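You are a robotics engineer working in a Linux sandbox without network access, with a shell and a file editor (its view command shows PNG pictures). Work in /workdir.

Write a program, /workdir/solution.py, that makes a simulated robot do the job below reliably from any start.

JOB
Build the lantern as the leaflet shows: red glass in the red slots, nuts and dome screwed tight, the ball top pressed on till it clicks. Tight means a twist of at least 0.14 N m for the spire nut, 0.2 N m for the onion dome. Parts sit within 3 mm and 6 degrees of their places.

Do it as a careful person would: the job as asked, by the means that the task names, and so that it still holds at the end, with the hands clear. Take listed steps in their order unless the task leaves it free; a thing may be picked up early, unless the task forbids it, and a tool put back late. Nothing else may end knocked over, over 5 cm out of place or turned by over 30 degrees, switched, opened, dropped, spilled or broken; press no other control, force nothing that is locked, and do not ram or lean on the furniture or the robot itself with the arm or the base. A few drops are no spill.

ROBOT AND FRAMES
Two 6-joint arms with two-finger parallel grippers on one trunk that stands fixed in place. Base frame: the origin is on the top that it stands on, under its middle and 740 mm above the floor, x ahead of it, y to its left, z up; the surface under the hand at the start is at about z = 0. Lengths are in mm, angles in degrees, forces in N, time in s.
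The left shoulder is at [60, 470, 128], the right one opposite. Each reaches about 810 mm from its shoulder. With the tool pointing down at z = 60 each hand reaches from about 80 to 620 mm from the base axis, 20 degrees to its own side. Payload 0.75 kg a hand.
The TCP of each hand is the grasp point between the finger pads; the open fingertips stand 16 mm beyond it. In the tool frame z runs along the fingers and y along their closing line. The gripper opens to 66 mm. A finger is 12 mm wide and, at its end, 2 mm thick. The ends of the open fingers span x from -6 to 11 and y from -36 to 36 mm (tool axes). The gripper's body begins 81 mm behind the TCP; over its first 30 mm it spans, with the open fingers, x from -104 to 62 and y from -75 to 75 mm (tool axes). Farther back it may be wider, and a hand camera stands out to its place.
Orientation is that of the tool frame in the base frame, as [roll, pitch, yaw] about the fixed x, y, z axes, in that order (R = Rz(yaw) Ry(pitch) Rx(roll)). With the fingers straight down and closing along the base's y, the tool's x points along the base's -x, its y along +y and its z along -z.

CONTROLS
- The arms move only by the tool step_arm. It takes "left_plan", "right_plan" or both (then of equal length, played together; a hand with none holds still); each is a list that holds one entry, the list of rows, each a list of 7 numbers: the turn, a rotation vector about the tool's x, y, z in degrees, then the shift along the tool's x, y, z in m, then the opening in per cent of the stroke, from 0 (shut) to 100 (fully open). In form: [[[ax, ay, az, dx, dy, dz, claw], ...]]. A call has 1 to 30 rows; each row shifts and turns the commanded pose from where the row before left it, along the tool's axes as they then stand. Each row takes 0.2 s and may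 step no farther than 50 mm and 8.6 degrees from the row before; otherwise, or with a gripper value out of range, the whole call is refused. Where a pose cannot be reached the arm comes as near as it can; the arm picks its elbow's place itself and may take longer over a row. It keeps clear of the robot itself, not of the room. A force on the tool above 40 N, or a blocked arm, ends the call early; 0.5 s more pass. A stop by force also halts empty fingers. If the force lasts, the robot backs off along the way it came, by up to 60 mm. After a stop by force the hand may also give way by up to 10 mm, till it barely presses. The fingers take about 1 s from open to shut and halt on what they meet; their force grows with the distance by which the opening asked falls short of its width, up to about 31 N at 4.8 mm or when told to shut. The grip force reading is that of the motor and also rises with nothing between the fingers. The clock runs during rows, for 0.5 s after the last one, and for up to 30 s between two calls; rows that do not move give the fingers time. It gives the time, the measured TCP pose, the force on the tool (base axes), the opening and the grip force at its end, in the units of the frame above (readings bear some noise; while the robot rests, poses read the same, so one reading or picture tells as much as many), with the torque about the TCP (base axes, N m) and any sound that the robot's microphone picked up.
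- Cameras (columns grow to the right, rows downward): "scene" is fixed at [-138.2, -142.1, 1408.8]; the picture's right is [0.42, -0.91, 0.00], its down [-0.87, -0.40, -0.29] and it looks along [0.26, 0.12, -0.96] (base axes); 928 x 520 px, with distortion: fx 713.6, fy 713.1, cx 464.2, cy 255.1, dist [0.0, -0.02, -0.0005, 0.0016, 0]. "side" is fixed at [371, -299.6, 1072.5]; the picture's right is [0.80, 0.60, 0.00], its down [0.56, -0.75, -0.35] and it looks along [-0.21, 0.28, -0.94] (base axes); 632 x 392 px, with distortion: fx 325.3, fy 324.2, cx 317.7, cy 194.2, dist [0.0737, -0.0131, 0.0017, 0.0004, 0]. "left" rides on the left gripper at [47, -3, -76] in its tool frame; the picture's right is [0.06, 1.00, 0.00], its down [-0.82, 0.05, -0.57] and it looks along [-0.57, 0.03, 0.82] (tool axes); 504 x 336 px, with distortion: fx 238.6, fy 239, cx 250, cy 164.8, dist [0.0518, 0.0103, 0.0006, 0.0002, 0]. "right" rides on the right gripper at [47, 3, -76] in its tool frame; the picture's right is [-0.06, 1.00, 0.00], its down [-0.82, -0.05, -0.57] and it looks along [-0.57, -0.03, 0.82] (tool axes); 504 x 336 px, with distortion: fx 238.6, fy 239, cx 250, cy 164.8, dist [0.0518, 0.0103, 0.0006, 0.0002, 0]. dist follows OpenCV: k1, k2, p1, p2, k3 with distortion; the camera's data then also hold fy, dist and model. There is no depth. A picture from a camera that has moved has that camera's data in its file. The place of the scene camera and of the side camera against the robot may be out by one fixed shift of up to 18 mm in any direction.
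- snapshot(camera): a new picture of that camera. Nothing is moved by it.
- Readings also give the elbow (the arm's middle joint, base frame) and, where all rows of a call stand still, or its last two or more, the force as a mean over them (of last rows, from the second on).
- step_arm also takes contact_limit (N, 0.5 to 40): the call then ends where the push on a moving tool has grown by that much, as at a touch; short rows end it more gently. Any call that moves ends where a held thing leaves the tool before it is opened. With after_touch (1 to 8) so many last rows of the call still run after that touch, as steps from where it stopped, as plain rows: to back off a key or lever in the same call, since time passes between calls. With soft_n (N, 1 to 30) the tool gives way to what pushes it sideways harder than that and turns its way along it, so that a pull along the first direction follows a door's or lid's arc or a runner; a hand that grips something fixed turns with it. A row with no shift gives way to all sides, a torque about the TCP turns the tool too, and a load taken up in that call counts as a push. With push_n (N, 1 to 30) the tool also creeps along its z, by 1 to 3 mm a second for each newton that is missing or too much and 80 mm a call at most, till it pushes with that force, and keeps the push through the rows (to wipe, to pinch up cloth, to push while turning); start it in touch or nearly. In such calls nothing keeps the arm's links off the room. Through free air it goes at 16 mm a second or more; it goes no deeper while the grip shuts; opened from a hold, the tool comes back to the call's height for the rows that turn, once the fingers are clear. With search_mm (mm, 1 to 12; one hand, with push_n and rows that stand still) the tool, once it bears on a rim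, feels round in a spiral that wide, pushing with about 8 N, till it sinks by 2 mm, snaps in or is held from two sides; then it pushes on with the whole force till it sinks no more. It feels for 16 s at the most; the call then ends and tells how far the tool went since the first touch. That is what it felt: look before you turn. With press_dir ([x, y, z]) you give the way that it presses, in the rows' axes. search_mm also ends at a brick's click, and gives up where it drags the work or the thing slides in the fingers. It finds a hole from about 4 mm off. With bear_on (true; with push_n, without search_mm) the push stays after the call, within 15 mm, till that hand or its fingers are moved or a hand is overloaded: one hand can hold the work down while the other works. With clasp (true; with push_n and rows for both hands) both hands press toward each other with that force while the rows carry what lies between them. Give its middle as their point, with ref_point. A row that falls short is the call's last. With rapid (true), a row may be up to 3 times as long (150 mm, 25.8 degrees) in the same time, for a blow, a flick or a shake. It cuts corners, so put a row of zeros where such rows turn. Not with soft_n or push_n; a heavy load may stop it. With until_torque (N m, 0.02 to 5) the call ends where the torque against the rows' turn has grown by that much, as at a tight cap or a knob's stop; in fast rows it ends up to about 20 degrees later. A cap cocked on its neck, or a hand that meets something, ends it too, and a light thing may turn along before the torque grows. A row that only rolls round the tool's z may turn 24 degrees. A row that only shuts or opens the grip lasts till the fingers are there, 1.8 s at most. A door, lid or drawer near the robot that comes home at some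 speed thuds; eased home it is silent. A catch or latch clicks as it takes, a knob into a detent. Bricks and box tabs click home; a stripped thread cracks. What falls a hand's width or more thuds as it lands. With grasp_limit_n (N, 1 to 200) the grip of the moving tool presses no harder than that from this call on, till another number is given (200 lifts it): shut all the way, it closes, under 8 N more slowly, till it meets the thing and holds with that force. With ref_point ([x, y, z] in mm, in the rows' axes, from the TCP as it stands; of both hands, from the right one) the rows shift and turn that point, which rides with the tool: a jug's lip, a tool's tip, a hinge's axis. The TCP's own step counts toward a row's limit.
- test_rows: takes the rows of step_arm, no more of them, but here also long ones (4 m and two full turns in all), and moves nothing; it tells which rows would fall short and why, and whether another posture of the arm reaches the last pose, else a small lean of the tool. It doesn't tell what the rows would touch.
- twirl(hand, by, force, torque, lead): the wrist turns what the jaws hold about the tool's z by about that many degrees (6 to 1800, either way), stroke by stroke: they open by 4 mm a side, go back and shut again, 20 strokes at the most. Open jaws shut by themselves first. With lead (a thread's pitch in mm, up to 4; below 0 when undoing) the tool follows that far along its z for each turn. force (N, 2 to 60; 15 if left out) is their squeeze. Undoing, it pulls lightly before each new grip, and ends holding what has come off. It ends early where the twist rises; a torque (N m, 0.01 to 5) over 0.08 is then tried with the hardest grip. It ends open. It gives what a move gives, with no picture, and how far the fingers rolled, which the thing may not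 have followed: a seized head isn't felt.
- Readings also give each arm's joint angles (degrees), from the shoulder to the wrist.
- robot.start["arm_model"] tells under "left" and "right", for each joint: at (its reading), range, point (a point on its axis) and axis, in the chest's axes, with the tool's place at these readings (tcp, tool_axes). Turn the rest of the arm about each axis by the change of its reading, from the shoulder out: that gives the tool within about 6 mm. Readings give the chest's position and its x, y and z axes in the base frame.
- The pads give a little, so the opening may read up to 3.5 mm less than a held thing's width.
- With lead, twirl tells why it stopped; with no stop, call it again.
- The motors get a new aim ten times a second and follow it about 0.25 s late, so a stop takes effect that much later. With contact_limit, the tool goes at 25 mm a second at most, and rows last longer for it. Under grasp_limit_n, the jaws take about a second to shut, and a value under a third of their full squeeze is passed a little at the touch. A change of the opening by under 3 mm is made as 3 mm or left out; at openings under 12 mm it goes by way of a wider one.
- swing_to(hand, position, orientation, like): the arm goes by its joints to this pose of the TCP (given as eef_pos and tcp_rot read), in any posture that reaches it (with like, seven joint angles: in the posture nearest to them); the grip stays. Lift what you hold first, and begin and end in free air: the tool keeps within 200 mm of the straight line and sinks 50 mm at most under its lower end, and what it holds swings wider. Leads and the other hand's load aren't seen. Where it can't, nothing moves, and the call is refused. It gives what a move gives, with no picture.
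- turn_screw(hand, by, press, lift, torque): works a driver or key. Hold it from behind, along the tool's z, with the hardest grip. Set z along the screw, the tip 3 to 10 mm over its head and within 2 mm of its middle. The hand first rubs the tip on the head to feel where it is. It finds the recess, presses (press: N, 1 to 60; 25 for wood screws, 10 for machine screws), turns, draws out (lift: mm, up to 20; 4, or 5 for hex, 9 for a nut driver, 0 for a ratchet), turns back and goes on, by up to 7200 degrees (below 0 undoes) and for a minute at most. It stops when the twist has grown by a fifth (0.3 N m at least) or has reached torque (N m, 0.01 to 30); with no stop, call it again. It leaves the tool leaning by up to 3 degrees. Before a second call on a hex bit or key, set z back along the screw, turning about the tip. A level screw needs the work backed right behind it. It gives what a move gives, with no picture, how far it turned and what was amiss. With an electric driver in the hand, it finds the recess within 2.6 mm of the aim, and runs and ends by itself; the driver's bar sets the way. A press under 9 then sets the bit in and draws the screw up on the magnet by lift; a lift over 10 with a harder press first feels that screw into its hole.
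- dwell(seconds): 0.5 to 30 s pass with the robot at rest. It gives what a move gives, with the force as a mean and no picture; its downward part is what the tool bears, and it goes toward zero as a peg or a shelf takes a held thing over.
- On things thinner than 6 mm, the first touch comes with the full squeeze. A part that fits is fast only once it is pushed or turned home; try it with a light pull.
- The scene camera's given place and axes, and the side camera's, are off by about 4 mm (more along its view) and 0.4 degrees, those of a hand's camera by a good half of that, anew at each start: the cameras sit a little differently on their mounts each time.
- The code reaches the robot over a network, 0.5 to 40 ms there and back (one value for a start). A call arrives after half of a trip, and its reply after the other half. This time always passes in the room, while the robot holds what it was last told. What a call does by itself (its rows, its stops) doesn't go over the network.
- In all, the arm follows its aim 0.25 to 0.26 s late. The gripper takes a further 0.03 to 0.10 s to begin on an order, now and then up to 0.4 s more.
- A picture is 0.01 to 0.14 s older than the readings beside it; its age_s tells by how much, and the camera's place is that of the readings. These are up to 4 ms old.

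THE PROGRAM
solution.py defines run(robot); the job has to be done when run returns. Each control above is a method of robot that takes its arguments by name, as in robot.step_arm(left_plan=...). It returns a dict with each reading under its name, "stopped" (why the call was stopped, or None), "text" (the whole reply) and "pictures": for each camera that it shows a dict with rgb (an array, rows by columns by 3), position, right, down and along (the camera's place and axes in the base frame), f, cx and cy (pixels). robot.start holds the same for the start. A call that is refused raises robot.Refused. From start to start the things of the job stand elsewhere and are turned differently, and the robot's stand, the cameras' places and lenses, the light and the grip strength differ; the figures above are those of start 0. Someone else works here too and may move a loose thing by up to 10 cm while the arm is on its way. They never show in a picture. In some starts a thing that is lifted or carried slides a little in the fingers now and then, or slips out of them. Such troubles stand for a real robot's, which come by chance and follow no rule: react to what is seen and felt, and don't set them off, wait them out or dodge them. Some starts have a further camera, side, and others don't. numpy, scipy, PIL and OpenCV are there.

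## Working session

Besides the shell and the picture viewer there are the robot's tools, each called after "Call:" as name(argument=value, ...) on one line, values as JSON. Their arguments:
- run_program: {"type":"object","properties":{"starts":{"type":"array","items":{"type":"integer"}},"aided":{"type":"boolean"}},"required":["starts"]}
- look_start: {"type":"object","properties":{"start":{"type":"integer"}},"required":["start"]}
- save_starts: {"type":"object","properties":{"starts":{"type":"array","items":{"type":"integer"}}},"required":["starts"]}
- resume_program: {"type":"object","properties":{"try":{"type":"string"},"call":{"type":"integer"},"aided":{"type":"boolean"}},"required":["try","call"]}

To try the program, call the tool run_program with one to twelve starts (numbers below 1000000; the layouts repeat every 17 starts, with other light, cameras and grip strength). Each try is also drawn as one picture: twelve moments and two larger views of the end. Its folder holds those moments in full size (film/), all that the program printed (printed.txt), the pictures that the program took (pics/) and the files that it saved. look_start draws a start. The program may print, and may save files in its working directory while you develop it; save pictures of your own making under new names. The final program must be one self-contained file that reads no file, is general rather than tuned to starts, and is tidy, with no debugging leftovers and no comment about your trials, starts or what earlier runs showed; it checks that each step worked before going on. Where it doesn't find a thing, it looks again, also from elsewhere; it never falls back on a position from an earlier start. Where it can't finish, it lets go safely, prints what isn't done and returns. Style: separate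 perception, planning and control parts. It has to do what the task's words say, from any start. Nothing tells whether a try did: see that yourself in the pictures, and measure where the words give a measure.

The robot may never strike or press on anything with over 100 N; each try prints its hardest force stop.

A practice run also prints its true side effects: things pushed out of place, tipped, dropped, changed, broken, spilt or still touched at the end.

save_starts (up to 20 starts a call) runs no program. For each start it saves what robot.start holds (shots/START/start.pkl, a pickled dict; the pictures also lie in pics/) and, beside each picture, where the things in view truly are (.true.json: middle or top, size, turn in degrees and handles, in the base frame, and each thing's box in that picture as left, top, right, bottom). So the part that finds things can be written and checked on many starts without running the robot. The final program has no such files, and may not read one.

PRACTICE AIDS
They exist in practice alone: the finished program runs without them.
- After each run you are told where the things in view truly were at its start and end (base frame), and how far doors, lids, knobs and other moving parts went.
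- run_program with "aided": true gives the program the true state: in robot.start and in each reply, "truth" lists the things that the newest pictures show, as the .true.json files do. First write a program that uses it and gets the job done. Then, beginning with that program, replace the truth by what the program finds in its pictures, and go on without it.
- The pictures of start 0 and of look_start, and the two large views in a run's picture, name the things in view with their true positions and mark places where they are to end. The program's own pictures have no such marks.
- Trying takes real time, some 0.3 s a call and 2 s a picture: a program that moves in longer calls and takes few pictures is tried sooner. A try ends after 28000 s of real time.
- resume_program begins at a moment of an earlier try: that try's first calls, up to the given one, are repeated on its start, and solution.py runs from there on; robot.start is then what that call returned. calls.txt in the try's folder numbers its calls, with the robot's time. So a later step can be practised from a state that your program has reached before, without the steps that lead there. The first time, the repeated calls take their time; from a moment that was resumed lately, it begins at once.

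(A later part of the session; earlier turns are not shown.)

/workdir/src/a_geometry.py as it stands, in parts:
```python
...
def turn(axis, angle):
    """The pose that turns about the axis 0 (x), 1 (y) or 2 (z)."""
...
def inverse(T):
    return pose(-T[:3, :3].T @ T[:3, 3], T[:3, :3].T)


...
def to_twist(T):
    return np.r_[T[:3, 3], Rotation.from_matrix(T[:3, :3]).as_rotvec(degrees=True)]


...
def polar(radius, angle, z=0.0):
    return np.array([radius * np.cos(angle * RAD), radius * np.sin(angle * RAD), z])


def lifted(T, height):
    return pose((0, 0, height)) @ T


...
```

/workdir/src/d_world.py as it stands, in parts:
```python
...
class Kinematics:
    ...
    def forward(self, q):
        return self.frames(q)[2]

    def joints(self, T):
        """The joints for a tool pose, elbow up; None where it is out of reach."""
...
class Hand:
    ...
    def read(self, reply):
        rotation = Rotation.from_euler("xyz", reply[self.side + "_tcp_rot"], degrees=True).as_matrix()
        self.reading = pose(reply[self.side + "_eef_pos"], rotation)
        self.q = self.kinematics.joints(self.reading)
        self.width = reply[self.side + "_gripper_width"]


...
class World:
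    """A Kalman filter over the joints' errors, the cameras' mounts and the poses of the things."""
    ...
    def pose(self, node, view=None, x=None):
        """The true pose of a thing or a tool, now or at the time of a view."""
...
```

```bash
cd /workdir; cat src/c_tracker.py src/d_world.py
```

```text
# ======================================================================================
# Perception: fitting shapes to pictures
# ======================================================================================

class Picture:
    """A camera picture with its lens model, its table mask and its edge maps."""

    def __init__(self, data):
        self.rgb = np.asarray(data["rgb"], np.float32)
        self.height, self.width = self.rgb.shape[:2]
        self.focal = np.array([data["f"], data.get("fy", data["f"])])
        self.middle = np.array([data["cx"], data["cy"]])
        self.dist = np.array(data.get("dist", [0] * 5), float)
        smooth = cv2.GaussianBlur(self.rgb, (0, 0), 0.6)
        self.gradient = np.dstack([cv2.Scharr(smooth, -1, 1, 0), cv2.Scharr(smooth, -1, 0, 1)]) / 32
        red, green, blue = np.moveaxis(cv2.GaussianBlur(self.rgb, (0, 0), 0.8), 2, 0)
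        total = red + green + blue + 20
        self.blueness = (blue - red) / total
        self.redness = (red - 2 * green + blue) / total
        self.light = total / 3
        level = max(np.median(self.blueness[self.blueness > 0.06]), 0.09) if np.any(self.blueness > 0.06) else 0.15
        self.table = np.clip((self.blueness / level - 0.25) / 0.45, 0, 1).astype(np.float32)
        self.edge_maps = {}

    def project(self, points):
        x, y = (points[:, :2] / np.maximum(points[:, 2:], 1)).T
        k1, k2, p1, p2, _ = self.dist
        r2 = x * x + y * y
        scale = 1 + np.minimum(r2, 3) * (k1 + k2 * np.minimum(r2, 3))
        return np.c_[x * scale + 2 * p1 * x * y + p2 * (r2 + 2 * x * x),
                     y * scale + 2 * p2 * x * y + p1 * (r2 + 2 * y * y)] * self.focal + self.middle

    def rays(self, pixels):
        """The directions of the pixels, with a depth of 1."""
        pixels = np.asarray(pixels, float).reshape(-1, 2)
        rays = np.c_[(pixels - self.middle) / self.focal, np.ones(len(pixels))]
        for _ in range(6):
            rays[:, :2] += 0.85 * (pixels - self.project(rays)) / self.focal
        return rays

    def inside(self, pixels, margin=3):
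        return np.all((pixels >= margin) & (pixels <= (self.width - 1 - margin, self.height - 1 - margin)), axis=-1)

    def edge_map(self, blur):
        """Per pixel: the edge strength with its doubled direction (2), and the table mask's slope (2)."""
        if blur not in self.edge_maps:
            gx, gy = self.gradient[..., :3], self.gradient[..., 3:]
            a, b = np.sum(gx * gx - gy * gy, axis=2), 2 * np.sum(gx * gy, axis=2)
            strength = np.sqrt(np.hypot(a, b)) + 1e-3
            gain = 1 / (strength * (strength + 14))
            maps = np.dstack([a * gain, b * gain, cv2.Scharr(self.table, -1, 1, 0) / 16, cv2.Scharr(self.table, -1, 0, 1) / 16])
            self.edge_maps[blur] = cv2.GaussianBlur(maps, (0, 0), blur) * np.hypot(1, blur)
        return self.edge_maps[blur]


def sample(image, pixels):
    """Bilinear values of an image at a 2-D array of pixels."""
    pixels = pixels.astype(np.float32)
    return cv2.remap(image, pixels[..., 0], pixels[..., 1], cv2.INTER_LINEAR)


def covered(others, ends, reach=1.0, shrink=0.0):
    """Which rays from the camera to the ends meet one of the (shape, pose in the camera) pairs."""
    result = np.zeros(len(ends), bool)
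    for shape, T in others:
        back = inverse(T)
        result |= shape.hit(back[:3, 3], carry(back, ends), reach, shrink)
    return result


class Outline:
    """The visible edge points of a shape at a pose in the camera, and how they move with a twist of it."""

    def __init__(self, picture, shape, T, others, spacing=3.0):
        self.picture = picture
        eye = inverse(T)[:3, 3]
        rows = shape.edge_samples(eye, spacing / picture.focal[0])
        points = carry(T, rows[:, :3])
        keep = (points[:, 2] > 20) & picture.inside(picture.project(points))
        rows, points = rows[keep], points[keep]
        keep = ~shape.hit(eye, rows[:, :3], 0.997, 0.25) & ~covered(others, points, 0.99, -0.6)
        rows, points = rows[keep], points[keep]
        self.local, self.weight = rows[:, :3], rows[:, 10]
        self.pixels = picture.project(points)
        along = unit(picture.project(points + 0.1 * rows[:, 3:6] @ T[:3, :3].T) - self.pixels)
        out = picture.project(points + 0.1 * rows[:, 6:9] @ T[:3, :3].T) - self.pixels
        normals = along[:, ::-1] * (1, -1)
        self.normals = normals * np.where(np.sum(normals * out, axis=1) < 0, -1, 1)[:, None]
        beside = picture.rays(self.pixels + 2.5 * self.normals)
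        self.on_table = (rows[:, 9] > 0) & ~covered([(shape, T)] + others, beside, 2000)
        self.motion = np.stack([(picture.project(carry(T @ from_twist(step), self.local)) - self.pixels) / 0.01
                                for step in 0.01 * np.eye(6)], axis=2)

    def scores(self, twists, blur):
        """How well the edge points lie on edges of the picture after each of the twists."""
        pick = slice(None, None, max(1, len(self.local) // 250))
        pixels = self.pixels[pick] + np.tensordot(twists, self.motion[pick], (1, 2))
        nx, ny = self.normals[pick].T
        table = 1.5 * self.on_table[pick]
        wanted = np.c_[nx * nx - ny * ny, 2 * nx * ny, nx * table, ny * table] * self.weight[pick, None]
        found = sample(self.picture.edge_map(blur), pixels)
        return found.reshape(len(twists), -1) @ wanted.ravel().astype(np.float32) / self.weight[pick].sum()

    def candidates(self, reach=4.0, step=0.5):
        """For each point, the offsets along its normal at which the picture has an edge, and their strengths."""
        offsets = np.arange(-reach - step, reach + 1.5 * step, step)
        along = self.normals[:, None, ::-1] * (1, -1)
        pixels = self.pixels[:, None] + offsets[None, :, None] * self.normals[:, None]
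        gradient = sum(sample(self.picture.gradient, pixels + k * along) for k in (-1, 0, 1)) / 3
        across, lengthwise = [np.linalg.norm(gradient[..., :3] * d[..., :1] + gradient[..., 3:] * d[..., 1:], axis=2)
                              for d in (self.normals[:, None], along)]
        left, middle, right = across[:, :-2], across[:, 1:-1], across[:, 2:]
        peak = (middle >= left) & (middle > right)
        places = offsets[1:-1] + step * np.clip((left - right) / (2 * (left + right - 2 * middle) - 1e-6), -0.5, 0.5)
        strength = np.maximum(middle - lengthwise[:, 1:-1] - 2, 0)
        strength = strength / (strength + 10)
        outer, inner = [sample(self.picture.table, pixels[:, 1:-1] + k * self.normals[:, None]) for k in (2, -1.5)]
        strength *= np.where(self.on_table[:, None], 0.35 + 1.3 * np.clip(outer - inner, 0, 1), 1)
        return places, strength * peak


class Fit:
    """A shape's pose in the camera, the information that the picture gave on it, and how well it matches."""

    def __init__(self, T, information, match, count, cost):
        self.T, self.information, self.match, self.count, self.cost = T, information, match, count, cost


def rough_twists(outline, covariance, rng, keep=3):
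    """The twists, drawn from the covariance and then bred, that bring the outline best onto edges."""
    root = np.linalg.cholesky(covariance)
    spread = np.sqrt(np.mean(np.sum((outline.motion @ root) ** 2, axis=(1, 2))))
    blur = next(b for b in (1.0, 2.0, 4.0) if spread < 3 * b or b == 4.0)
    draws, step = 1.3 * rng.standard_normal((2000 if spread > 2 else 300, 6)), 0.45
    draws[0] = 0
    while True:
        for _ in range(2):
            merit = outline.scores(draws @ root.T, blur) - 0.004 * np.sum(draws ** 2, axis=1)
            best = draws[np.argsort(-merit)[:25]]
            draws = np.vstack([best, np.repeat(best, 20, axis=0) + step * rng.standard_normal((500, 6))])
            step *= 0.7
        if blur == 1.0:
            break
        blur /= 2
    chosen = []
    for twist in best @ root.T:
        if all(np.abs(outline.motion @ (twist - other)).mean() > 0.8 for other in chosen):
            chosen.append(twist)
    return chosen[:keep]


def refine(picture, shape, expected, covariance, others, twist):
    """Pulls the outline onto the nearest edges, starting at expected @ twist."""
    stiffness = np.linalg.inv(covariance)
    for widths in ((2.0, 1.5, 1.2, 1.0), (1.0, 0.8, 0.7, 0.7)):
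        outline = Outline(picture, shape, expected @ from_twist(twist), others)
        count = len(outline.local)
        if count < 8:
            return None
        places, strengths = outline.candidates()
        slopes = np.einsum("ni,nij->nj", outline.normals, outline.motion)
        trust = outline.weight * min(1.0, (30 / count) ** 0.7) / 0.5 ** 2
        change = np.zeros(6)
        for width in widths:
            shares = strengths * np.exp(-0.5 * ((places - (slopes @ change)[:, None]) / width) ** 2)
            support = shares.sum(axis=1)
            targets = np.sum(shares * places, axis=1) / (support + 1e-9)
            weights = trust * support / (support + 0.2)
            information = slopes.T @ (slopes * weights[:, None])
            change = np.linalg.solve(information + stiffness, slopes.T @ (weights * targets) - stiffness @ twist)
        twist = to_twist(from_twist(twist) @ from_twist(change))
    match = np.average(np.minimum(shares.max(axis=1) / 0.5, 1), weights=outline.weight)
    return Fit(expected @ from_twist(twist), information, match, count, twist @ stiffness @ twist)


def locate(picture, shape, expected, covariance, others):
    """Fits a shape near its expected pose in the camera; the covariance is that of a twist in its own axes."""
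    covariance = covariance + 1e-4 * np.eye(6)
    outline = Outline(picture, shape, expected, others)
    if len(outline.local) < 8:
        return None
    starts = rough_twists(outline, covariance, np.random.default_rng(0))
    fits = [refine(picture, shape, expected, covariance, others, twist) for twist in starts]
    return max((f for f in fits if f), key=lambda f: f.match - 0.003 * f.cost, default=None)


# ======================================================================================
# Perception: the estimate of the arms' errors and of where the things are
# ======================================================================================

class Kinematics:
    """One arm. Its joints: heading, upper arm and forearm from upright, forearm roll, wrist bend, hand roll."""

    def __init__(self, start, side):
        model = start["arm_model"][side]
        shoulder, elbow, wrist = np.array(model["point"], float)[[1, 3, 5]]
        self.shoulder = shoulder + start["chest position"]
        self.upper, self.fore = np.linalg.norm(elbow - shoulder), np.linalg.norm(wrist - elbow)
        self.hand = np.linalg.norm(model["tcp"] - wrist)

    def frames(self, q):
        """The poses of the elbow, the wrist and the tool."""
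        elbow = pose(self.shoulder) @ turn(2, q[0]) @ turn(1, q[1]) @ pose((0, 0, self.upper)) @ turn(1, q[2])
        wrist = elbow @ pose((0, 0, self.fore)) @ turn(2, q[3]) @ turn(1, q[4])
        return elbow, wrist, wrist @ turn(2, q[5]) @ pose((0, 0, self.hand))

    def forward(self, q):
        return self.frames(q)[2]

    def joints(self, T):
        """The joints for a tool pose, elbow up; None where it is out of reach."""
        d = T[:3, 3] - self.hand * T[:3, 2] - self.shoulder
        length, a, b = np.linalg.norm(d), self.upper, self.fore
        if not abs(a - b) + 1 < length < a + b:
            return None
        slope = np.arctan2(np.hypot(d[0], d[1]), d[2]) / RAD
        upper = slope - np.arccos((a * a + length ** 2 - b * b) / (2 * a * length)) / RAD
        fore = slope + np.arccos((b * b + length ** 2 - a * a) / (2 * b * length)) / RAD
        M = (turn(2, heading(d)) @ turn(1, fore))[:3, :3].T @ T[:3, :3]
        return np.array([heading(d), upper, fore - upper, heading(M[:2, 2]),
                         np.arccos(np.clip(M[2, 2], -1, 1)) / RAD, heading((-M[2, 0], M[2, 1]))])

    @staticmethod
    def sag(q):
        """Numbers that grow with the weight on the shoulder, the elbow and the wrist."""
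        upper, fore, hand = np.sin(np.cumsum(q[[1, 2, 4]]) * RAD)
        return np.array([0.7 * upper + 0.4 * fore + 0.1 * hand, 0.4 * fore + 0.1 * hand, 0.1 * hand])


class Thing:
    """A part, or a hand's camera. Its pose in its parent (a Thing, a Hand or None) is rest @ twist."""

    def __init__(self, kind, solids, index):
        self.kind, self.index = kind, index
        self.shape = Shape(solids) if solids else None
        self.parent, self.rest = None, np.eye(4)


class Hand:
    """What is known of one hand: its readings, and where its errors lie in the state."""

    ERRORS = (0.6, 0.8, 0.8, 1.2, 1.5, 3.0, 0.4, 0.5, 1.5)

    def __init__(self, start, side, index):
        self.side, self.index = side, index
        self.kinematics = Kinematics(start, side)
        self.camera = None
        self.read(start)

    def read(self, reply):
        rotation = Rotation.from_euler("xyz", reply[self.side + "_tcp_rot"], degrees=True).as_matrix()
        self.reading = pose(reply[self.side + "_eef_pos"], rotation)
        self.q = self.kinematics.joints(self.reading)
        self.width = reply[self.side + "_gripper_width"]


class View:
    """A hand's picture, with the joints and the opening at which it was taken."""

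    def __init__(self, hand, data):
        self.hand, self.width = hand, hand.width
        self.q = hand.kinematics.joints(camera_pose(data) @ inverse(hand.camera.rest))
        self.picture = Picture(data)


def camera_pose(data):
    return pose(data["position"], Rotation.from_matrix(np.array([data["right"], data["down"], data["along"]]).T).as_matrix())


class World:
    """A Kalman filter over the joints' errors, the cameras' mounts and the poses of the things."""

    VIEW_NOISE = np.array([0.2, 0.2, 0.3, 0.07, 0.07, 0.07])

    def __init__(self, start):
        self.x, self.P = np.zeros(0), np.zeros((0, 0))
        self.things, self.hands = [], {}
        for side in ("left", "right"):
            hand = self.hands[side] = Hand(start, side, self.grow(Hand.ERRORS))
            axes = Rotation.from_matrix(np.array(start["arm_model"][side]["tool_axes"]).T).as_matrix()
            hand.camera = Thing("camera", None, self.grow([2, 2, 2, 0.25, 0.25, 0.25]))
            hand.camera.parent = hand
            hand.camera.rest = inverse(pose(hand.reading[:3, 3], axes)) @ camera_pose(start["pictures"][side])

    def grow(self, sigmas):
        n = len(self.x)
        self.x = np.r_[self.x, np.zeros(len(sigmas))]
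        self.P = np.pad(self.P, (0, len(sigmas)))
        self.P[n:, n:] = np.diag(np.square(sigmas))
        return np.arange(n, len(self.x))

    def add(self, kind, solids, T, sigmas, parent=None):
        thing = Thing(kind, solids, self.grow(np.zeros(6)))
        self.things.append(thing)
        self.put(thing, parent, T, sigmas)
        return thing

    def put(self, thing, parent, rest, sigmas):
        """Gives a thing a new parent and pose in it, and forgets what was known of its old one."""
        thing.parent, thing.rest = parent, rest
        self.x[thing.index] = self.P[thing.index] = self.P[:, thing.index] = 0
        self.loosen(thing, sigmas)

    def loosen(self, thing, sigmas):
        """Allows for a thing having moved by about this twist."""
        sigmas = np.asarray(sigmas, float)
        self.P[np.ix_(thing.index, thing.index)] += np.diag(sigmas ** 2) if sigmas.ndim == 1 else sigmas

    def joint_errors(self, hand, q, x=None):
        errors = (self.x if x is None else x)[hand.index]
        sag = errors[6:] * hand.kinematics.sag(q)
        return errors[:6] + (0, sag[0], sag[1], 0, sag[2], 0)

    def pose(self, node, view=None, x=None):
        """The true pose of a thing or a tool, now or at the time of a view."""
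        x = self.x if x is None else x
        if node is None:
            return np.eye(4)
        if isinstance(node, Hand):
            q = view.q if view and view.hand is node else node.q
            return node.kinematics.forward(q + self.joint_errors(node, q, x))
        return self.pose(node.parent, view, x) @ node.rest @ from_twist(x[node.index])

    def relative(self, thing, frame, view=None, x=None):
        return inverse(self.pose(frame, view, x)) @ self.pose(thing, view, x)

    def slopes(self, thing, frame, view=None):
        """How a thing's pose in a frame twists with the state."""
        back = inverse(self.relative(thing, frame, view))
        H = np.zeros((6, len(self.x)))
        for node in lineage(thing) ^ lineage(frame):
            for i in node.index:
                x = self.x.copy()
                x[i] += 0.01
                H[:, i] = to_twist(back @ self.relative(thing, frame, view, x)) / 0.01
        return H

    def spread(self, thing, frame, point=(0, 0, 0)):
        """The standard error of a point of a thing as seen from a frame, in mm."""
        H = self.slopes(thing, frame)
        H = H[:3] + np.cross(H[3:].T * RAD, point).T
        return np.sqrt(np.linalg.eigvalsh(H @ self.P @ H.T).max())

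    def in_view(self, view, without=()):
        """Pairs of shape and pose in the camera, for the fingers and all things."""
        back = inverse(self.pose(view.hand.camera, view))
        tool = back @ self.pose(view.hand, view)
        pairs = [(shape, tool @ pose((0, side * view.width / 2, 0))) for side, shape in FINGERS.items()]
        return pairs + [(t.shape, back @ self.pose(t, view)) for t in self.things if t not in without]

    def fit(self, view, thing):
        H = self.slopes(thing, view.hand.camera, view)
        return locate(view.picture, thing.shape, self.relative(thing, view.hand.camera, view),
                      H @ self.P @ H.T + np.diag(self.VIEW_NOISE ** 2), self.in_view(view, [thing]))

    def absorb(self, view, thing, fit):
        """Updates the state with a fit."""
        H = self.slopes(thing, view.hand.camera, view)
        noise = np.diag(self.VIEW_NOISE ** 2)
        prior = H @ self.P @ H.T + noise + 1e-4 * np.eye(6)
        stiffness = np.linalg.inv(prior)
        gain = self.P @ H.T @ stiffness
        self.x = self.x + gain @ to_twist(inverse(self.relative(thing, view.hand.camera, view)) @ fit.T)
        self.P = self.P - gain @ (prior - np.linalg.inv(stiffness + fit.information)) @ gain.T
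        self.P = (self.P + self.P.T) / 2


def lineage(node):
    return set() if node is None else {node} | lineage(getattr(node, "parent", None))
```

```bash
cd /workdir; cat dev/lib.py; cat solution.py; cat dev/mont.py dev/zoom.py
```

```text
import glob,os,pickle,json,time,sys
for f in sorted(glob.glob('/workdir/src/[a-y]_*.py')): exec(compile(open(f).read(),f,'exec'))
from mont import mont
np.set_printoptions(linewidth=200,suppress=True,precision=2)
def campose(d):
    u,_,v=np.linalg.svd(np.array([d['right'],d['down'],d['along']]).T); return pose(d['position'],u@v)
def loadpic(f):
    d=json.load(open(f[:-4]+'.json')); d['rgb']=cv2.imread(f)[...,::-1].copy(); return d
def draw(pic,items,s=2,crop=None,others=[],gamma=1,sp=3):
    im=cv2.resize((255*(pic.rgb[...,::-1]/255)**gamma).astype(np.uint8),None,fx=s,fy=s,interpolation=cv2.INTER_CUBIC)
    for i,(sh,T) in enumerate(items):
        o=Outline(pic,sh,T,others+items[:i]+items[i+1:],sp)
        for p,t in zip(o.pixels,o.on_table): cv2.circle(im,tuple(((p+.5)*s*16-8).astype(int)),10 if s<4 else 16,(0,255,0) if t else (255,0,255),-1,cv2.LINE_AA,4)
    if crop is not None:
        x0,y0,x1,y1=[max(0,int(c*s)) for c in crop]; im=im[y0:y1,x0:x1]
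    return im
def tune(make,x0,views,steps,rounds=3,cov=np.diag([2,2,2,.7,.7,.7])**2):
    """views: list of [pic,T,others]; coordinate search on sharp edge score."""
    x=dict(x0)
    def score(x,update=False):
        sh=make(**x); t=0
        for v in views:
            f=refine(v[0],sh,v[1],cov if len(v)<4 else v[3],v[2],np.zeros(6))
            if f is None: continue
            t+=f.match
            if update: v[1]=f.T
        return t/len(views)
    for r in range(rounds):
        score(x,True)
        for k,st in steps.items():
            st=st/(1.4**r); ds=np.array([-1,0,1.])*st; sc=[score({**x,k:x[k]+d}) for d in ds]
            a,b,_=np.polyfit(ds,sc,2); x[k]=round(x[k]+(np.clip(-b/2/a,-st,st) if a<0 else ds[np.argmax(sc)]),2)
        print({k:float(v) for k,v in x.items()},round(score(x,True),3),flush=True)
    return x
def mkview(W,e):
    h=W.hands[e['h']]; h.read(e['o']); return View(h,e['pic'])
def calib(s,run='004'):
    st=pickle.load(open(f'/workdir/shots/{s}/start.pkl','rb')); W=World(st)
    L=pickle.load(open(f'/workdir/runs/{run}_start{s}/log.pkl','rb'))
    t=[t for t in json.load(open(f'/workdir/shots/{s}/pics/000_scene.true.json'))['things'] if 'base' in t['name']][0]
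    B=W.add('base',base_solids(),planar(*t['centre'][:2],t['yaw']+60),[3,3,.5,0.05,0.05,2]); V=[]
    for e in L:
        if e['kind']=='pic' and e['h'] in W.hands:
            v=mkview(W,e); V.append(v)
            if e['tag']=='base':
                f=W.fit(v,B); W.absorb(v,B,f); v.cost=f.cost
    return W,V
import numpy as np, pickle, cv2
from scipy.spatial.transform import Rotation as Rot
def Rz(a): c,s=np.cos(np.radians(a)),np.sin(np.radians(a)); return np.array([[c,-s,0],[s,c,0],[0,0,1.]])
def Ry(a): c,s=np.cos(np.radians(a)),np.sin(np.radians(a)); return np.array([[c,0,s],[0,1,0],[-s,0,c]])
def rpy(v): return Rot.from_euler('xyz', v, degrees=True).as_matrix()
L1,L2,L3,OFF=305.94,300.,199.7,11.31
SH={'left':np.array([60.2,470,128.2]),'right':np.array([60.2,-470,128.2])}
def fk(h,q):
    A=Rz(q[0]); F=A@Ry(q[1]+q[2]); R=F@Rz(q[3])@Ry(q[4])@Rz(q[5])
    return SH[h]+(A@Ry(q[1]+OFF))[:,2]*L1+F[:,2]*L2+R[:,2]*L3,R
def ik(h,p,R):
    d=p-L3*R[:,2]-SH[h]; psi=np.degrees(np.arctan2(d[1],d[0])); D=np.linalg.norm(d)
    if D>598: return None
    al=np.degrees(np.arctan2(np.hypot(d[0],d[1]),d[2]))
    q2=al-np.degrees(np.arccos((L1*L1+D*D-L2*L2)/(2*L1*D)))-OFF; f=al+np.degrees(np.arccos((L2*L2+D*D-L1*L1)/(2*L2*D)))
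    a,b,c=Rot.from_matrix((Rz(psi)@Ry(f)).T@R).as_euler('ZYZ',degrees=True)
    if abs(a)>100: a,b,c=a-180*np.sign(a),-b,c-180*np.sign(c)
    return np.array([psi,q2,f-q2,a,b,c])
def jq(h,o):
    q=np.array(o[h+'_joint angles'])[[0,1,3,4,5,6]]; s=1 if h=='right' else -1
    return q*[s,1,1,s,1,s]
def tool(head,tilt,roll): return Rz(head)@Ry(180-tilt)@Rz(roll)
LOG=[]
class A:
    def __init__(s, robot, h):
        s.r=robot; s.h=h; st=robot.start
        s.p=np.array(st[h+'_eef_pos']); s.R=rpy(st[h+'_tcp_rot']); s.g=100; s.q=ik(h,s.p,s.R)
    def goq(s,q,g=None,tag='',hold=0):
        if g is not None: s.g=g
        n=1
        while True:
            P=[fk(s.h,s.q+(q-s.q)*k/n) for k in range(1,n+1)]; P=[(s.p,s.R)]+P
            rows=[[*Rot.from_matrix(a[1].T@b[1]).as_rotvec(degrees=True),*(a[1].T@(b[0]-a[0])/1000),s.g] for a,b in zip(P,P[1:])]
            r=np.array(rows)
            if np.linalg.norm(r[:,:3],axis=1).max()<8.5 and np.linalg.norm(r[:,3:6],axis=1).max()<.04: break
            n+=1
        r=r.tolist()+[[0,0,0,0,0,0,s.g]]*hold
        for i in range(0,len(r),30): o=s.r.step_arm(**{s.h+'_plan':[r[i:i+30]]})
        s.p,s.R=P[-1]; s.o=o; s.q=q.copy(); LOG.append(dict(kind='move',h=s.h,q=q.copy(),o=o,tag=tag))
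        if o['stopped']: print(o['stopped'])
    def go(s,p,R,**k):
        q=ik(s.h,np.array(p,float),R)
        if q is None or abs(q[5])>172 or q[4]>120 or q[1]<-35: print('skip',s.h,p); return False
        s.goq(q,**k); return True
    def head(s,p): return np.degrees(np.arctan2(p[1]-SH[s.h][1],p[0]-SH[s.h][0]))
    def snap(s,c=None,tag=''):
        o=s.r.snapshot(camera=c or s.h); o.pop('truth',0); LOG.append(dict(kind='pic',h=c or s.h,q=s.q,o=s.o,pic=o['pictures'][c or s.h],tag=tag))
def run(robot):
    R=A(robot,'right'); L=A(robot,'left')
    b=np.array([t['centre'] for t in robot.start['truth'] if t['name']=='lantern base'][0]); b[2]=0
    for a,s in ((R,-1),(L,1)):
        a.goq(np.array([0,-20,90,0,110,0.]))
    L.snap('scene','scene'); 
    if 'side' in robot.start['pictures']: L.snap('side','scene')
    print(robot.test_rows(left_plan=[[[0,0,0,0,0,0,100]]])['text'])
    rng=np.random.default_rng(1)
    for a,s in ((R,-1),(L,1)):
        a.goq(a.q,g=0)
        for p in ([480,s*370,200],[430,s*150,200],[200,s*170,200],[280,s*300,220]):
            if a.go(p,tool(a.head(p),-15,0)): a.snap(tag='scan')
        n=0
        while n<14:
            roll=rng.uniform(-165,165); tilt=rng.uniform(-15,35); z=rng.uniform(165,240)
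            Rt=tool(a.head(b),tilt,roll); al=Rt@[-.57,0,.82]; cp=Rt@[47,0,-76]
            if al[2]>-.6: continue
            cam=b+[0,0,50]-al*(z+cp[2]-50)/-al[2]; p=cam-cp+np.r_[rng.normal(0,25,2),0]+Rt[:,0]*[1,1,0]*-40
            q=ik(a.h,p,Rt)
            if q is None or abs(q[5])>170 or q[4]>120 or q[4]<20 or (p+Rt@[-104,0,-100])[0]>480 or abs(q[5]-a.q[5])>170: continue
            a.goq(q,g=100); a.snap(tag='base'); n+=1
        p=b+[-20,s*70,180]; a.go(p,tool(a.head(p),0,0)); q0=a.q.copy()
        for d in [.2,.4,.6,.8,1.2,1.6,2,1.6,1.2,.8,.4,0,-.4,-.8,-1.2,-1.6,-1.2,-.8,-.4,0,.4,.8]:
            a.goq(q0+d*np.array([1,1,-1,1,1,1]),tag='step')
            if d in(2,-1.6,0): a.snap(tag='base')
        a.goq(np.array([0,-20,90,0,110,0.]))
    pickle.dump(LOG,open('log.pkl','wb'))
import sys,cv2,numpy as np
def mont(ims,cols,scale=1.0,out='/tmp/a.png'):
    ims=[cv2.resize(i,None,fx=scale,fy=scale,interpolation=cv2.INTER_CUBIC if scale>1 else cv2.INTER_AREA) for i in ims]
    h=max(i.shape[0] for i in ims);w=max(i.shape[1] for i in ims)
    rows=-(-len(ims)//cols)
    M=np.zeros((rows*h,cols*w,3),np.uint8)
    for k,i in enumerate(ims):
        M[k//cols*h:k//cols*h+i.shape[0],k%cols*w:k%cols*w+i.shape[1]]=i
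    cv2.imwrite(out,M)
if __name__=='__main__':
    ims=[]
    for f in sys.argv[3:]:
        i=cv2.imread(f); cv2.putText(i,f.split('/')[-1][:-4],(3,12),0,0.4,(0,255,0),1); ims.append(i)
    mont(ims,int(sys.argv[1]),float(sys.argv[2]))
import sys,cv2,numpy as np
def zoom(im,x0,y0,x1,y1,s,step=10,gamma=1.0):
    c=im[y0:y1,x0:x1]
    if gamma!=1: c=(255*(c/255.)**gamma).astype(np.uint8)
    c=cv2.resize(c,None,fx=s,fy=s,interpolation=cv2.INTER_CUBIC)
    for x in range(-(-x0//step)*step,x1,step):
        X=int((x-x0+.5)*s); cv2.line(c,(X,0),(X,6),(0,255,0),1)
        if x%(2*step)==0: cv2.putText(c,str(x),(X-12,18),0,.4,(0,255,0),1)
    for y in range(-(-y0//step)*step,y1,step):
        Y=int((y-y0+.5)*s); cv2.line(c,(0,Y),(6,Y),(0,255,0),1)
        if y%(2*step)==0: cv2.putText(c,str(y),(8,Y+4),0,.4,(0,255,0),1)
    return c
if __name__=='__main__':
    from mont import mont
    ims=[]
    for a in sys.argv[2:]:
        f,*r=a.split(','); ims.append(zoom(cv2.imread(f),*map(int,r)))
    mont(ims,int(sys.argv[1]))
```

View /workdir/start0/pics/000_scene.png

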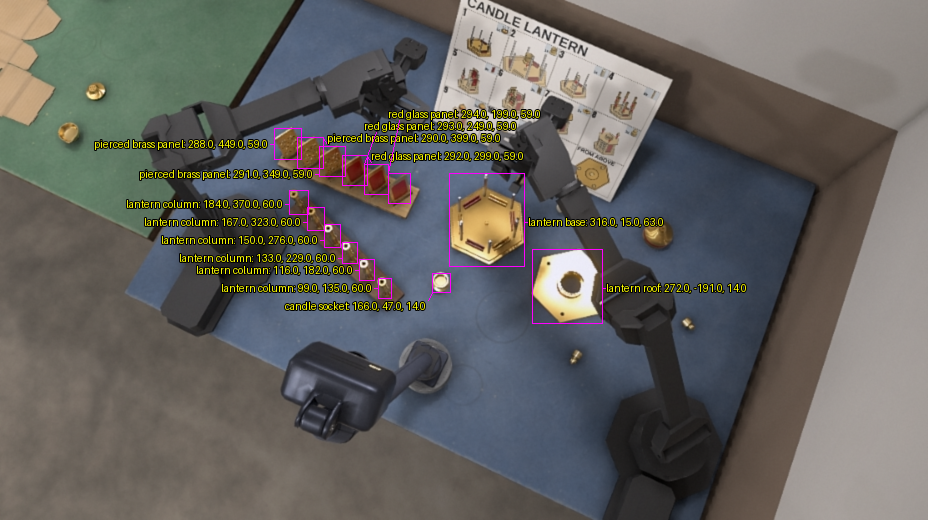

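```bash
cd /workdir; ls runs/003_start0/pics | head -80; ls runs/004_start0; cat runs/004_start0/printed.txt | head -20; ls shots/0 shots/0/pics; cat shots/0/pics/000_scene.true.json | head -c 2500
```

```text
000_left.json
000_left.png
000_right.json
000_right.png
000_scene.json
000_scene.png
000_side.json
000_side.png
003_left.json
003_left.png
005_left.json
005_left.png
008_left.json
008_left.png
010_left.json
010_left.png
014_left.json
014_left.png
016_left.json
016_left.png
018_left.json
018_left.png
020_left.json
020_left.png
024_right.json
024_right.png
026_right.json
026_right.png
030_right.json
030_right.png
032_right.json
032_right.png
035_right.json
035_right.png
037_right.json
037_right.png
041_right.json
041_right.png
044_right.json
044_right.png
047_right.json
047_right.png
052_right.json
052_right.png
calls.txt
film
film.png
log.pkl
pics
printed.txt
solution.py
every row is in reach
skip right [430, -150, 200]
skip left [430, 150, 200]
shots/0:
pics
start.pkl

shots/0/pics:
000_left.json
000_left.png
000_left.true.json
000_right.json
000_right.png
000_right.true.json
000_scene.json
000_scene.png
000_scene.true.json
000_side.json
000_side.png
000_side.true.json
{"time_s": 0.0, "things": [{"name": "lantern base", "centre": [316.0, 15.0, 63.0], "size": [172.0, 149.0, 126.0], "yaw": 88.0, "tilt": 0, "foot_top_z": [0.0, 126.0], "box": [449, 173, 524, 266]}, {"name": "candle socket", "centre": [166.0, 47.0, 14.0], "size": [36.0, 36.0, 28.0], "yaw": 5.0, "tilt": 0, "foot_top_z": [0.0, 28.0], "box": [432, 273, 450, 292]}, {"name": "short candle", "centre": [419.0, -112.0, 29.0], "size": [22.0, 22.0, 57.0], "yaw": 112.0, "tilt": 0, "foot_top_z": [0.0, 57.0]}, {"name": "lantern column", "centre": [184.0, 370.0, 60.0], "size": [16.0, 16.0, 96.0], "yaw": -110.0, "tilt":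 0, "foot_top_z": [12.0, 108.0], "box": [289, 190, 308, 214]}, {"name": "pierced brass panel", "centre": [288.0, 449.0, 59.0], "size": [44.0, 2.0, 94.0], "yaw": -29.0, "tilt": 2, "foot_top_z": [12.0, 106.0], "box": [274, 128, 301, 159]}, {"name": "lantern column", "centre": [167.0, 323.0, 60.0], "size": [16.0, 16.0, 96.0], "yaw": -110.0, "tilt": 0, "foot_top_z": [12.0, 108.0], "box": [307, 207, 324, 230]}, {"name": "red glass panel", "centre": [292.0, 299.0, 59.0], "size": [44.0, 2.0, 94.0], "yaw": -29.0, "tilt": 2, "foot_top_z": [12.0, 106.0], "box": [342, 155, 367, 185]}, {"name": "lantern column", "centre": [150.0, 276.0, 60.0], "size": [16.0, 16.0, 96.0], "yaw": -110.0, "tilt": 0, "foot_top_z": [12.0, 108.0], "box": [324, 224, 340, 247]}, {"name": "pierced brass panel", "centre": [290.0, 399.0, 59.0], "size": [44.0, 2.0, 94.0], "yaw": -29.0, "tilt": 2, "foot_top_z": [12.0, 106.0], "box": [297, 137, 323, 168]}, {"name": "lantern column", "centre": [133.0, 229.0, 60.0], "size": [16.0, 16.0, 96.0], "yaw": -110.0, "tilt": 0, "foot_top_z": [12.0, 108.0], "box": [342, 242, 357, 263]}, {"name": "red glass panel", "centre": [293.0, 249.0, 59.0], "size": [44.0, 2.0, 94.0], "yaw": -29.0, "tilt": 2, "foot_top_z": [12.0, 106.0], "box": [364, 164, 388, 194]}, {"name": "lantern column", "centre": [116.0, 182.0, 60.0], "size": [16.0, 16.0, 96.0], "yaw": -110.0, "tilt": 0, "foot_top_z": [12.0, 108.0], "box": [359, 259, 374, 280]}, {"name": "pierced brass panel", "centre": [291.0, 349.0, 59.0], "size": [44.0, 2.0, 94.0], "yaw": -29.0, "tilt": 2, "foot_top_z": [12.0, 106.0], "box": [319, 146, 345, 176]}, {"name": "lantern column", "centre": [99.0, 135.0, 60.0], "size": [16.0, 16.0, 96.0], "yaw": -110.0, "tilt": 0, "foot_top_z": [12.0, 108.0], "box": [378, 278, 391, 298]}, {"name": "red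 glass panel", "centre": [294.0, 199.0, 59.0], "size": [44.0, 2.0, 94.0], "yaw": -29.0, "
```

```bash
cd /workdir/dev; python3 mont.py 4 0.8 $(ls ../runs/003_start0/pics/*.png | grep -v scene | grep -v side | head -24)
```

```text
(no output)
```

View /tmp/a.png

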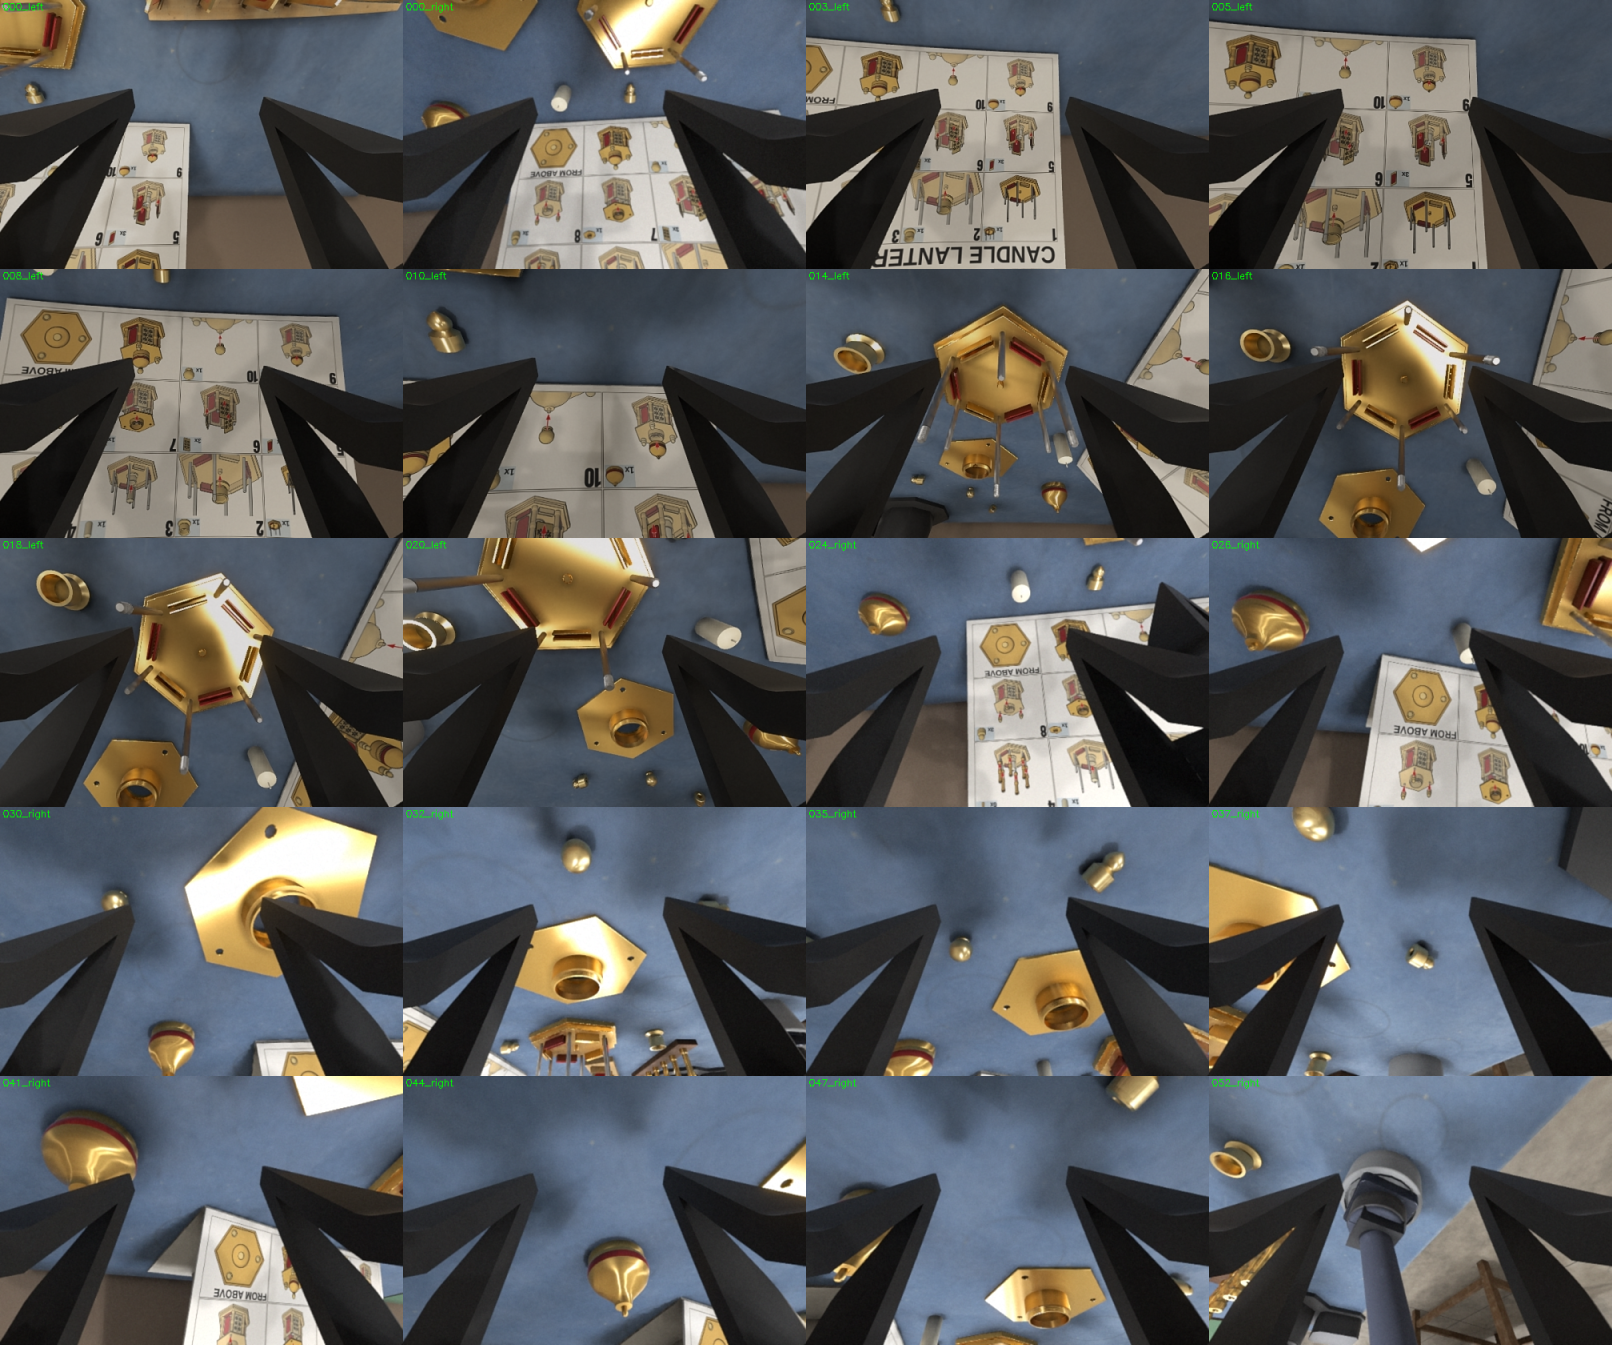

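```bash
cd /workdir; cat > dev/build.py <<'E'
import glob,sys
files=sorted(glob.glob('/workdir/src/[a-y]_*.py'))+[sys.argv[1] if len(sys.argv)>1 else '/workdir/src/z_job.py']
for extra in sys.argv[2:]: files.append(extra)
open('/workdir/solution.py','w').write('\n'.join(open(f).read().rstrip('\n')+'\n' for f in files))
E
cat > dev/x1.py <<'E'


import pickle
np.set_printoptions(linewidth=200,suppress=True,precision=2)
LOG=[]
def tool(head,tilt,roll): return (turn(2,head)@turn(1,180-tilt)@turn(2,roll))[:3,:3]
class A:
    def __init__(s,robot,W,h):
        s.r=robot; s.h=h; s.H=W.hands[h]; s.K=s.H.kinematics; s.g=100
    def swing(s,T):
        o=s.r.swing_to(hand=s.h,position=T[:3,3].tolist(),orientation=Rotation.from_matrix(T[:3,:3]).as_euler('xyz',degrees=True).tolist())
        s.C=T; s.H.read(o); return o
    def play(s,Ts,tag='',**k):
        rows=[]
        for T in Ts:
            t=to_twist(inverse(s.C)@T); rows.append([*t[3:],*(t[:3]/1000),s.g]); s.C=T
        o=s.r.step_arm(**{s.h+'_plan':[rows]},**k); s.H.read(o)
        if o['stopped']: print(o['stopped'])
        e=s.H.q-s.K.joints(s.C); LOG.append(dict(tag=tag,h=s.h,cmd=s.K.joints(s.C),q=s.H.q.copy(),t=o['t'],force=o[s.h+'_force']))
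        return e
    def line(s,a,b,n): return [s.K.forward(a+(b-a)*k/n) for k in range(1,n+1)]
def run(robot):
    W=World(robot.start); rng=np.random.default_rng(0)
    for h,sg in (('left',1),('right',-1)):
        a=A(robot,W,h); o=a.swing(a.K.forward(np.array([0,0,90,0,90,0.]))); print(o['text']); print(a.H.q)
    for h,sg in (('right',-1),('left',1)):
      a=A(robot,W,h)
      for r,z,tilt in ((450,180,0),(300,150,0),(590,180,30)) if h=='right' else ((450,180,0),):
        hd=-sg*65; T=pose(a.K.shoulder*[1,1,0]+polar(r,hd,z),tool(hd,tilt,20)); 
        o=a.swing(T); q0=a.K.joints(T); print('POSE',h,r,q0,'t',o['t'],'err',a.H.q-q0)
        o=a.swing(lifted(T,5)); print('small swing t',o['t'],'err',a.H.q-a.K.joints(lifted(T,5)))
        for n in (1,3,8):
            for sgn in (1,-1,1,-1):
                b=q0-sgn*np.array([1.5,-4,-3,2,2,2])*[1,1,-1,1,1,1]
                e=a.play(a.line(a.K.joints(a.C),b,2)+[a.K.forward(b)]+a.line(b,q0,n),tag=f'j{n}')
                print(n,sgn,e,end=' | ')
                e=a.play([a.C]*2,tag='hold'); print(e)
        for n in (2,5,12):
            for k in range(2):
                e=a.play([lifted(T,15),lifted(T,35),lifted(T,35)]+[lifted(T,35*(1-k/n)) for k in range(1,n+1)],tag=f'v{n}')
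                print('v',n,e,a.H.reading[:3,3]-T[:3,3])
        for k in range(1,9):
            e=a.play([lifted(T,-2*k)],tag='s'); print('s',e,a.H.reading[:3,3]-a.C[:3,3])
      a.swing(a.K.forward(np.array([0,0,90,0,90,0.])))
    pickle.dump(LOG,open('log.pkl','wb'))
E
python3 dev/build.py dev/x1.py
```

```text
(no output)
```

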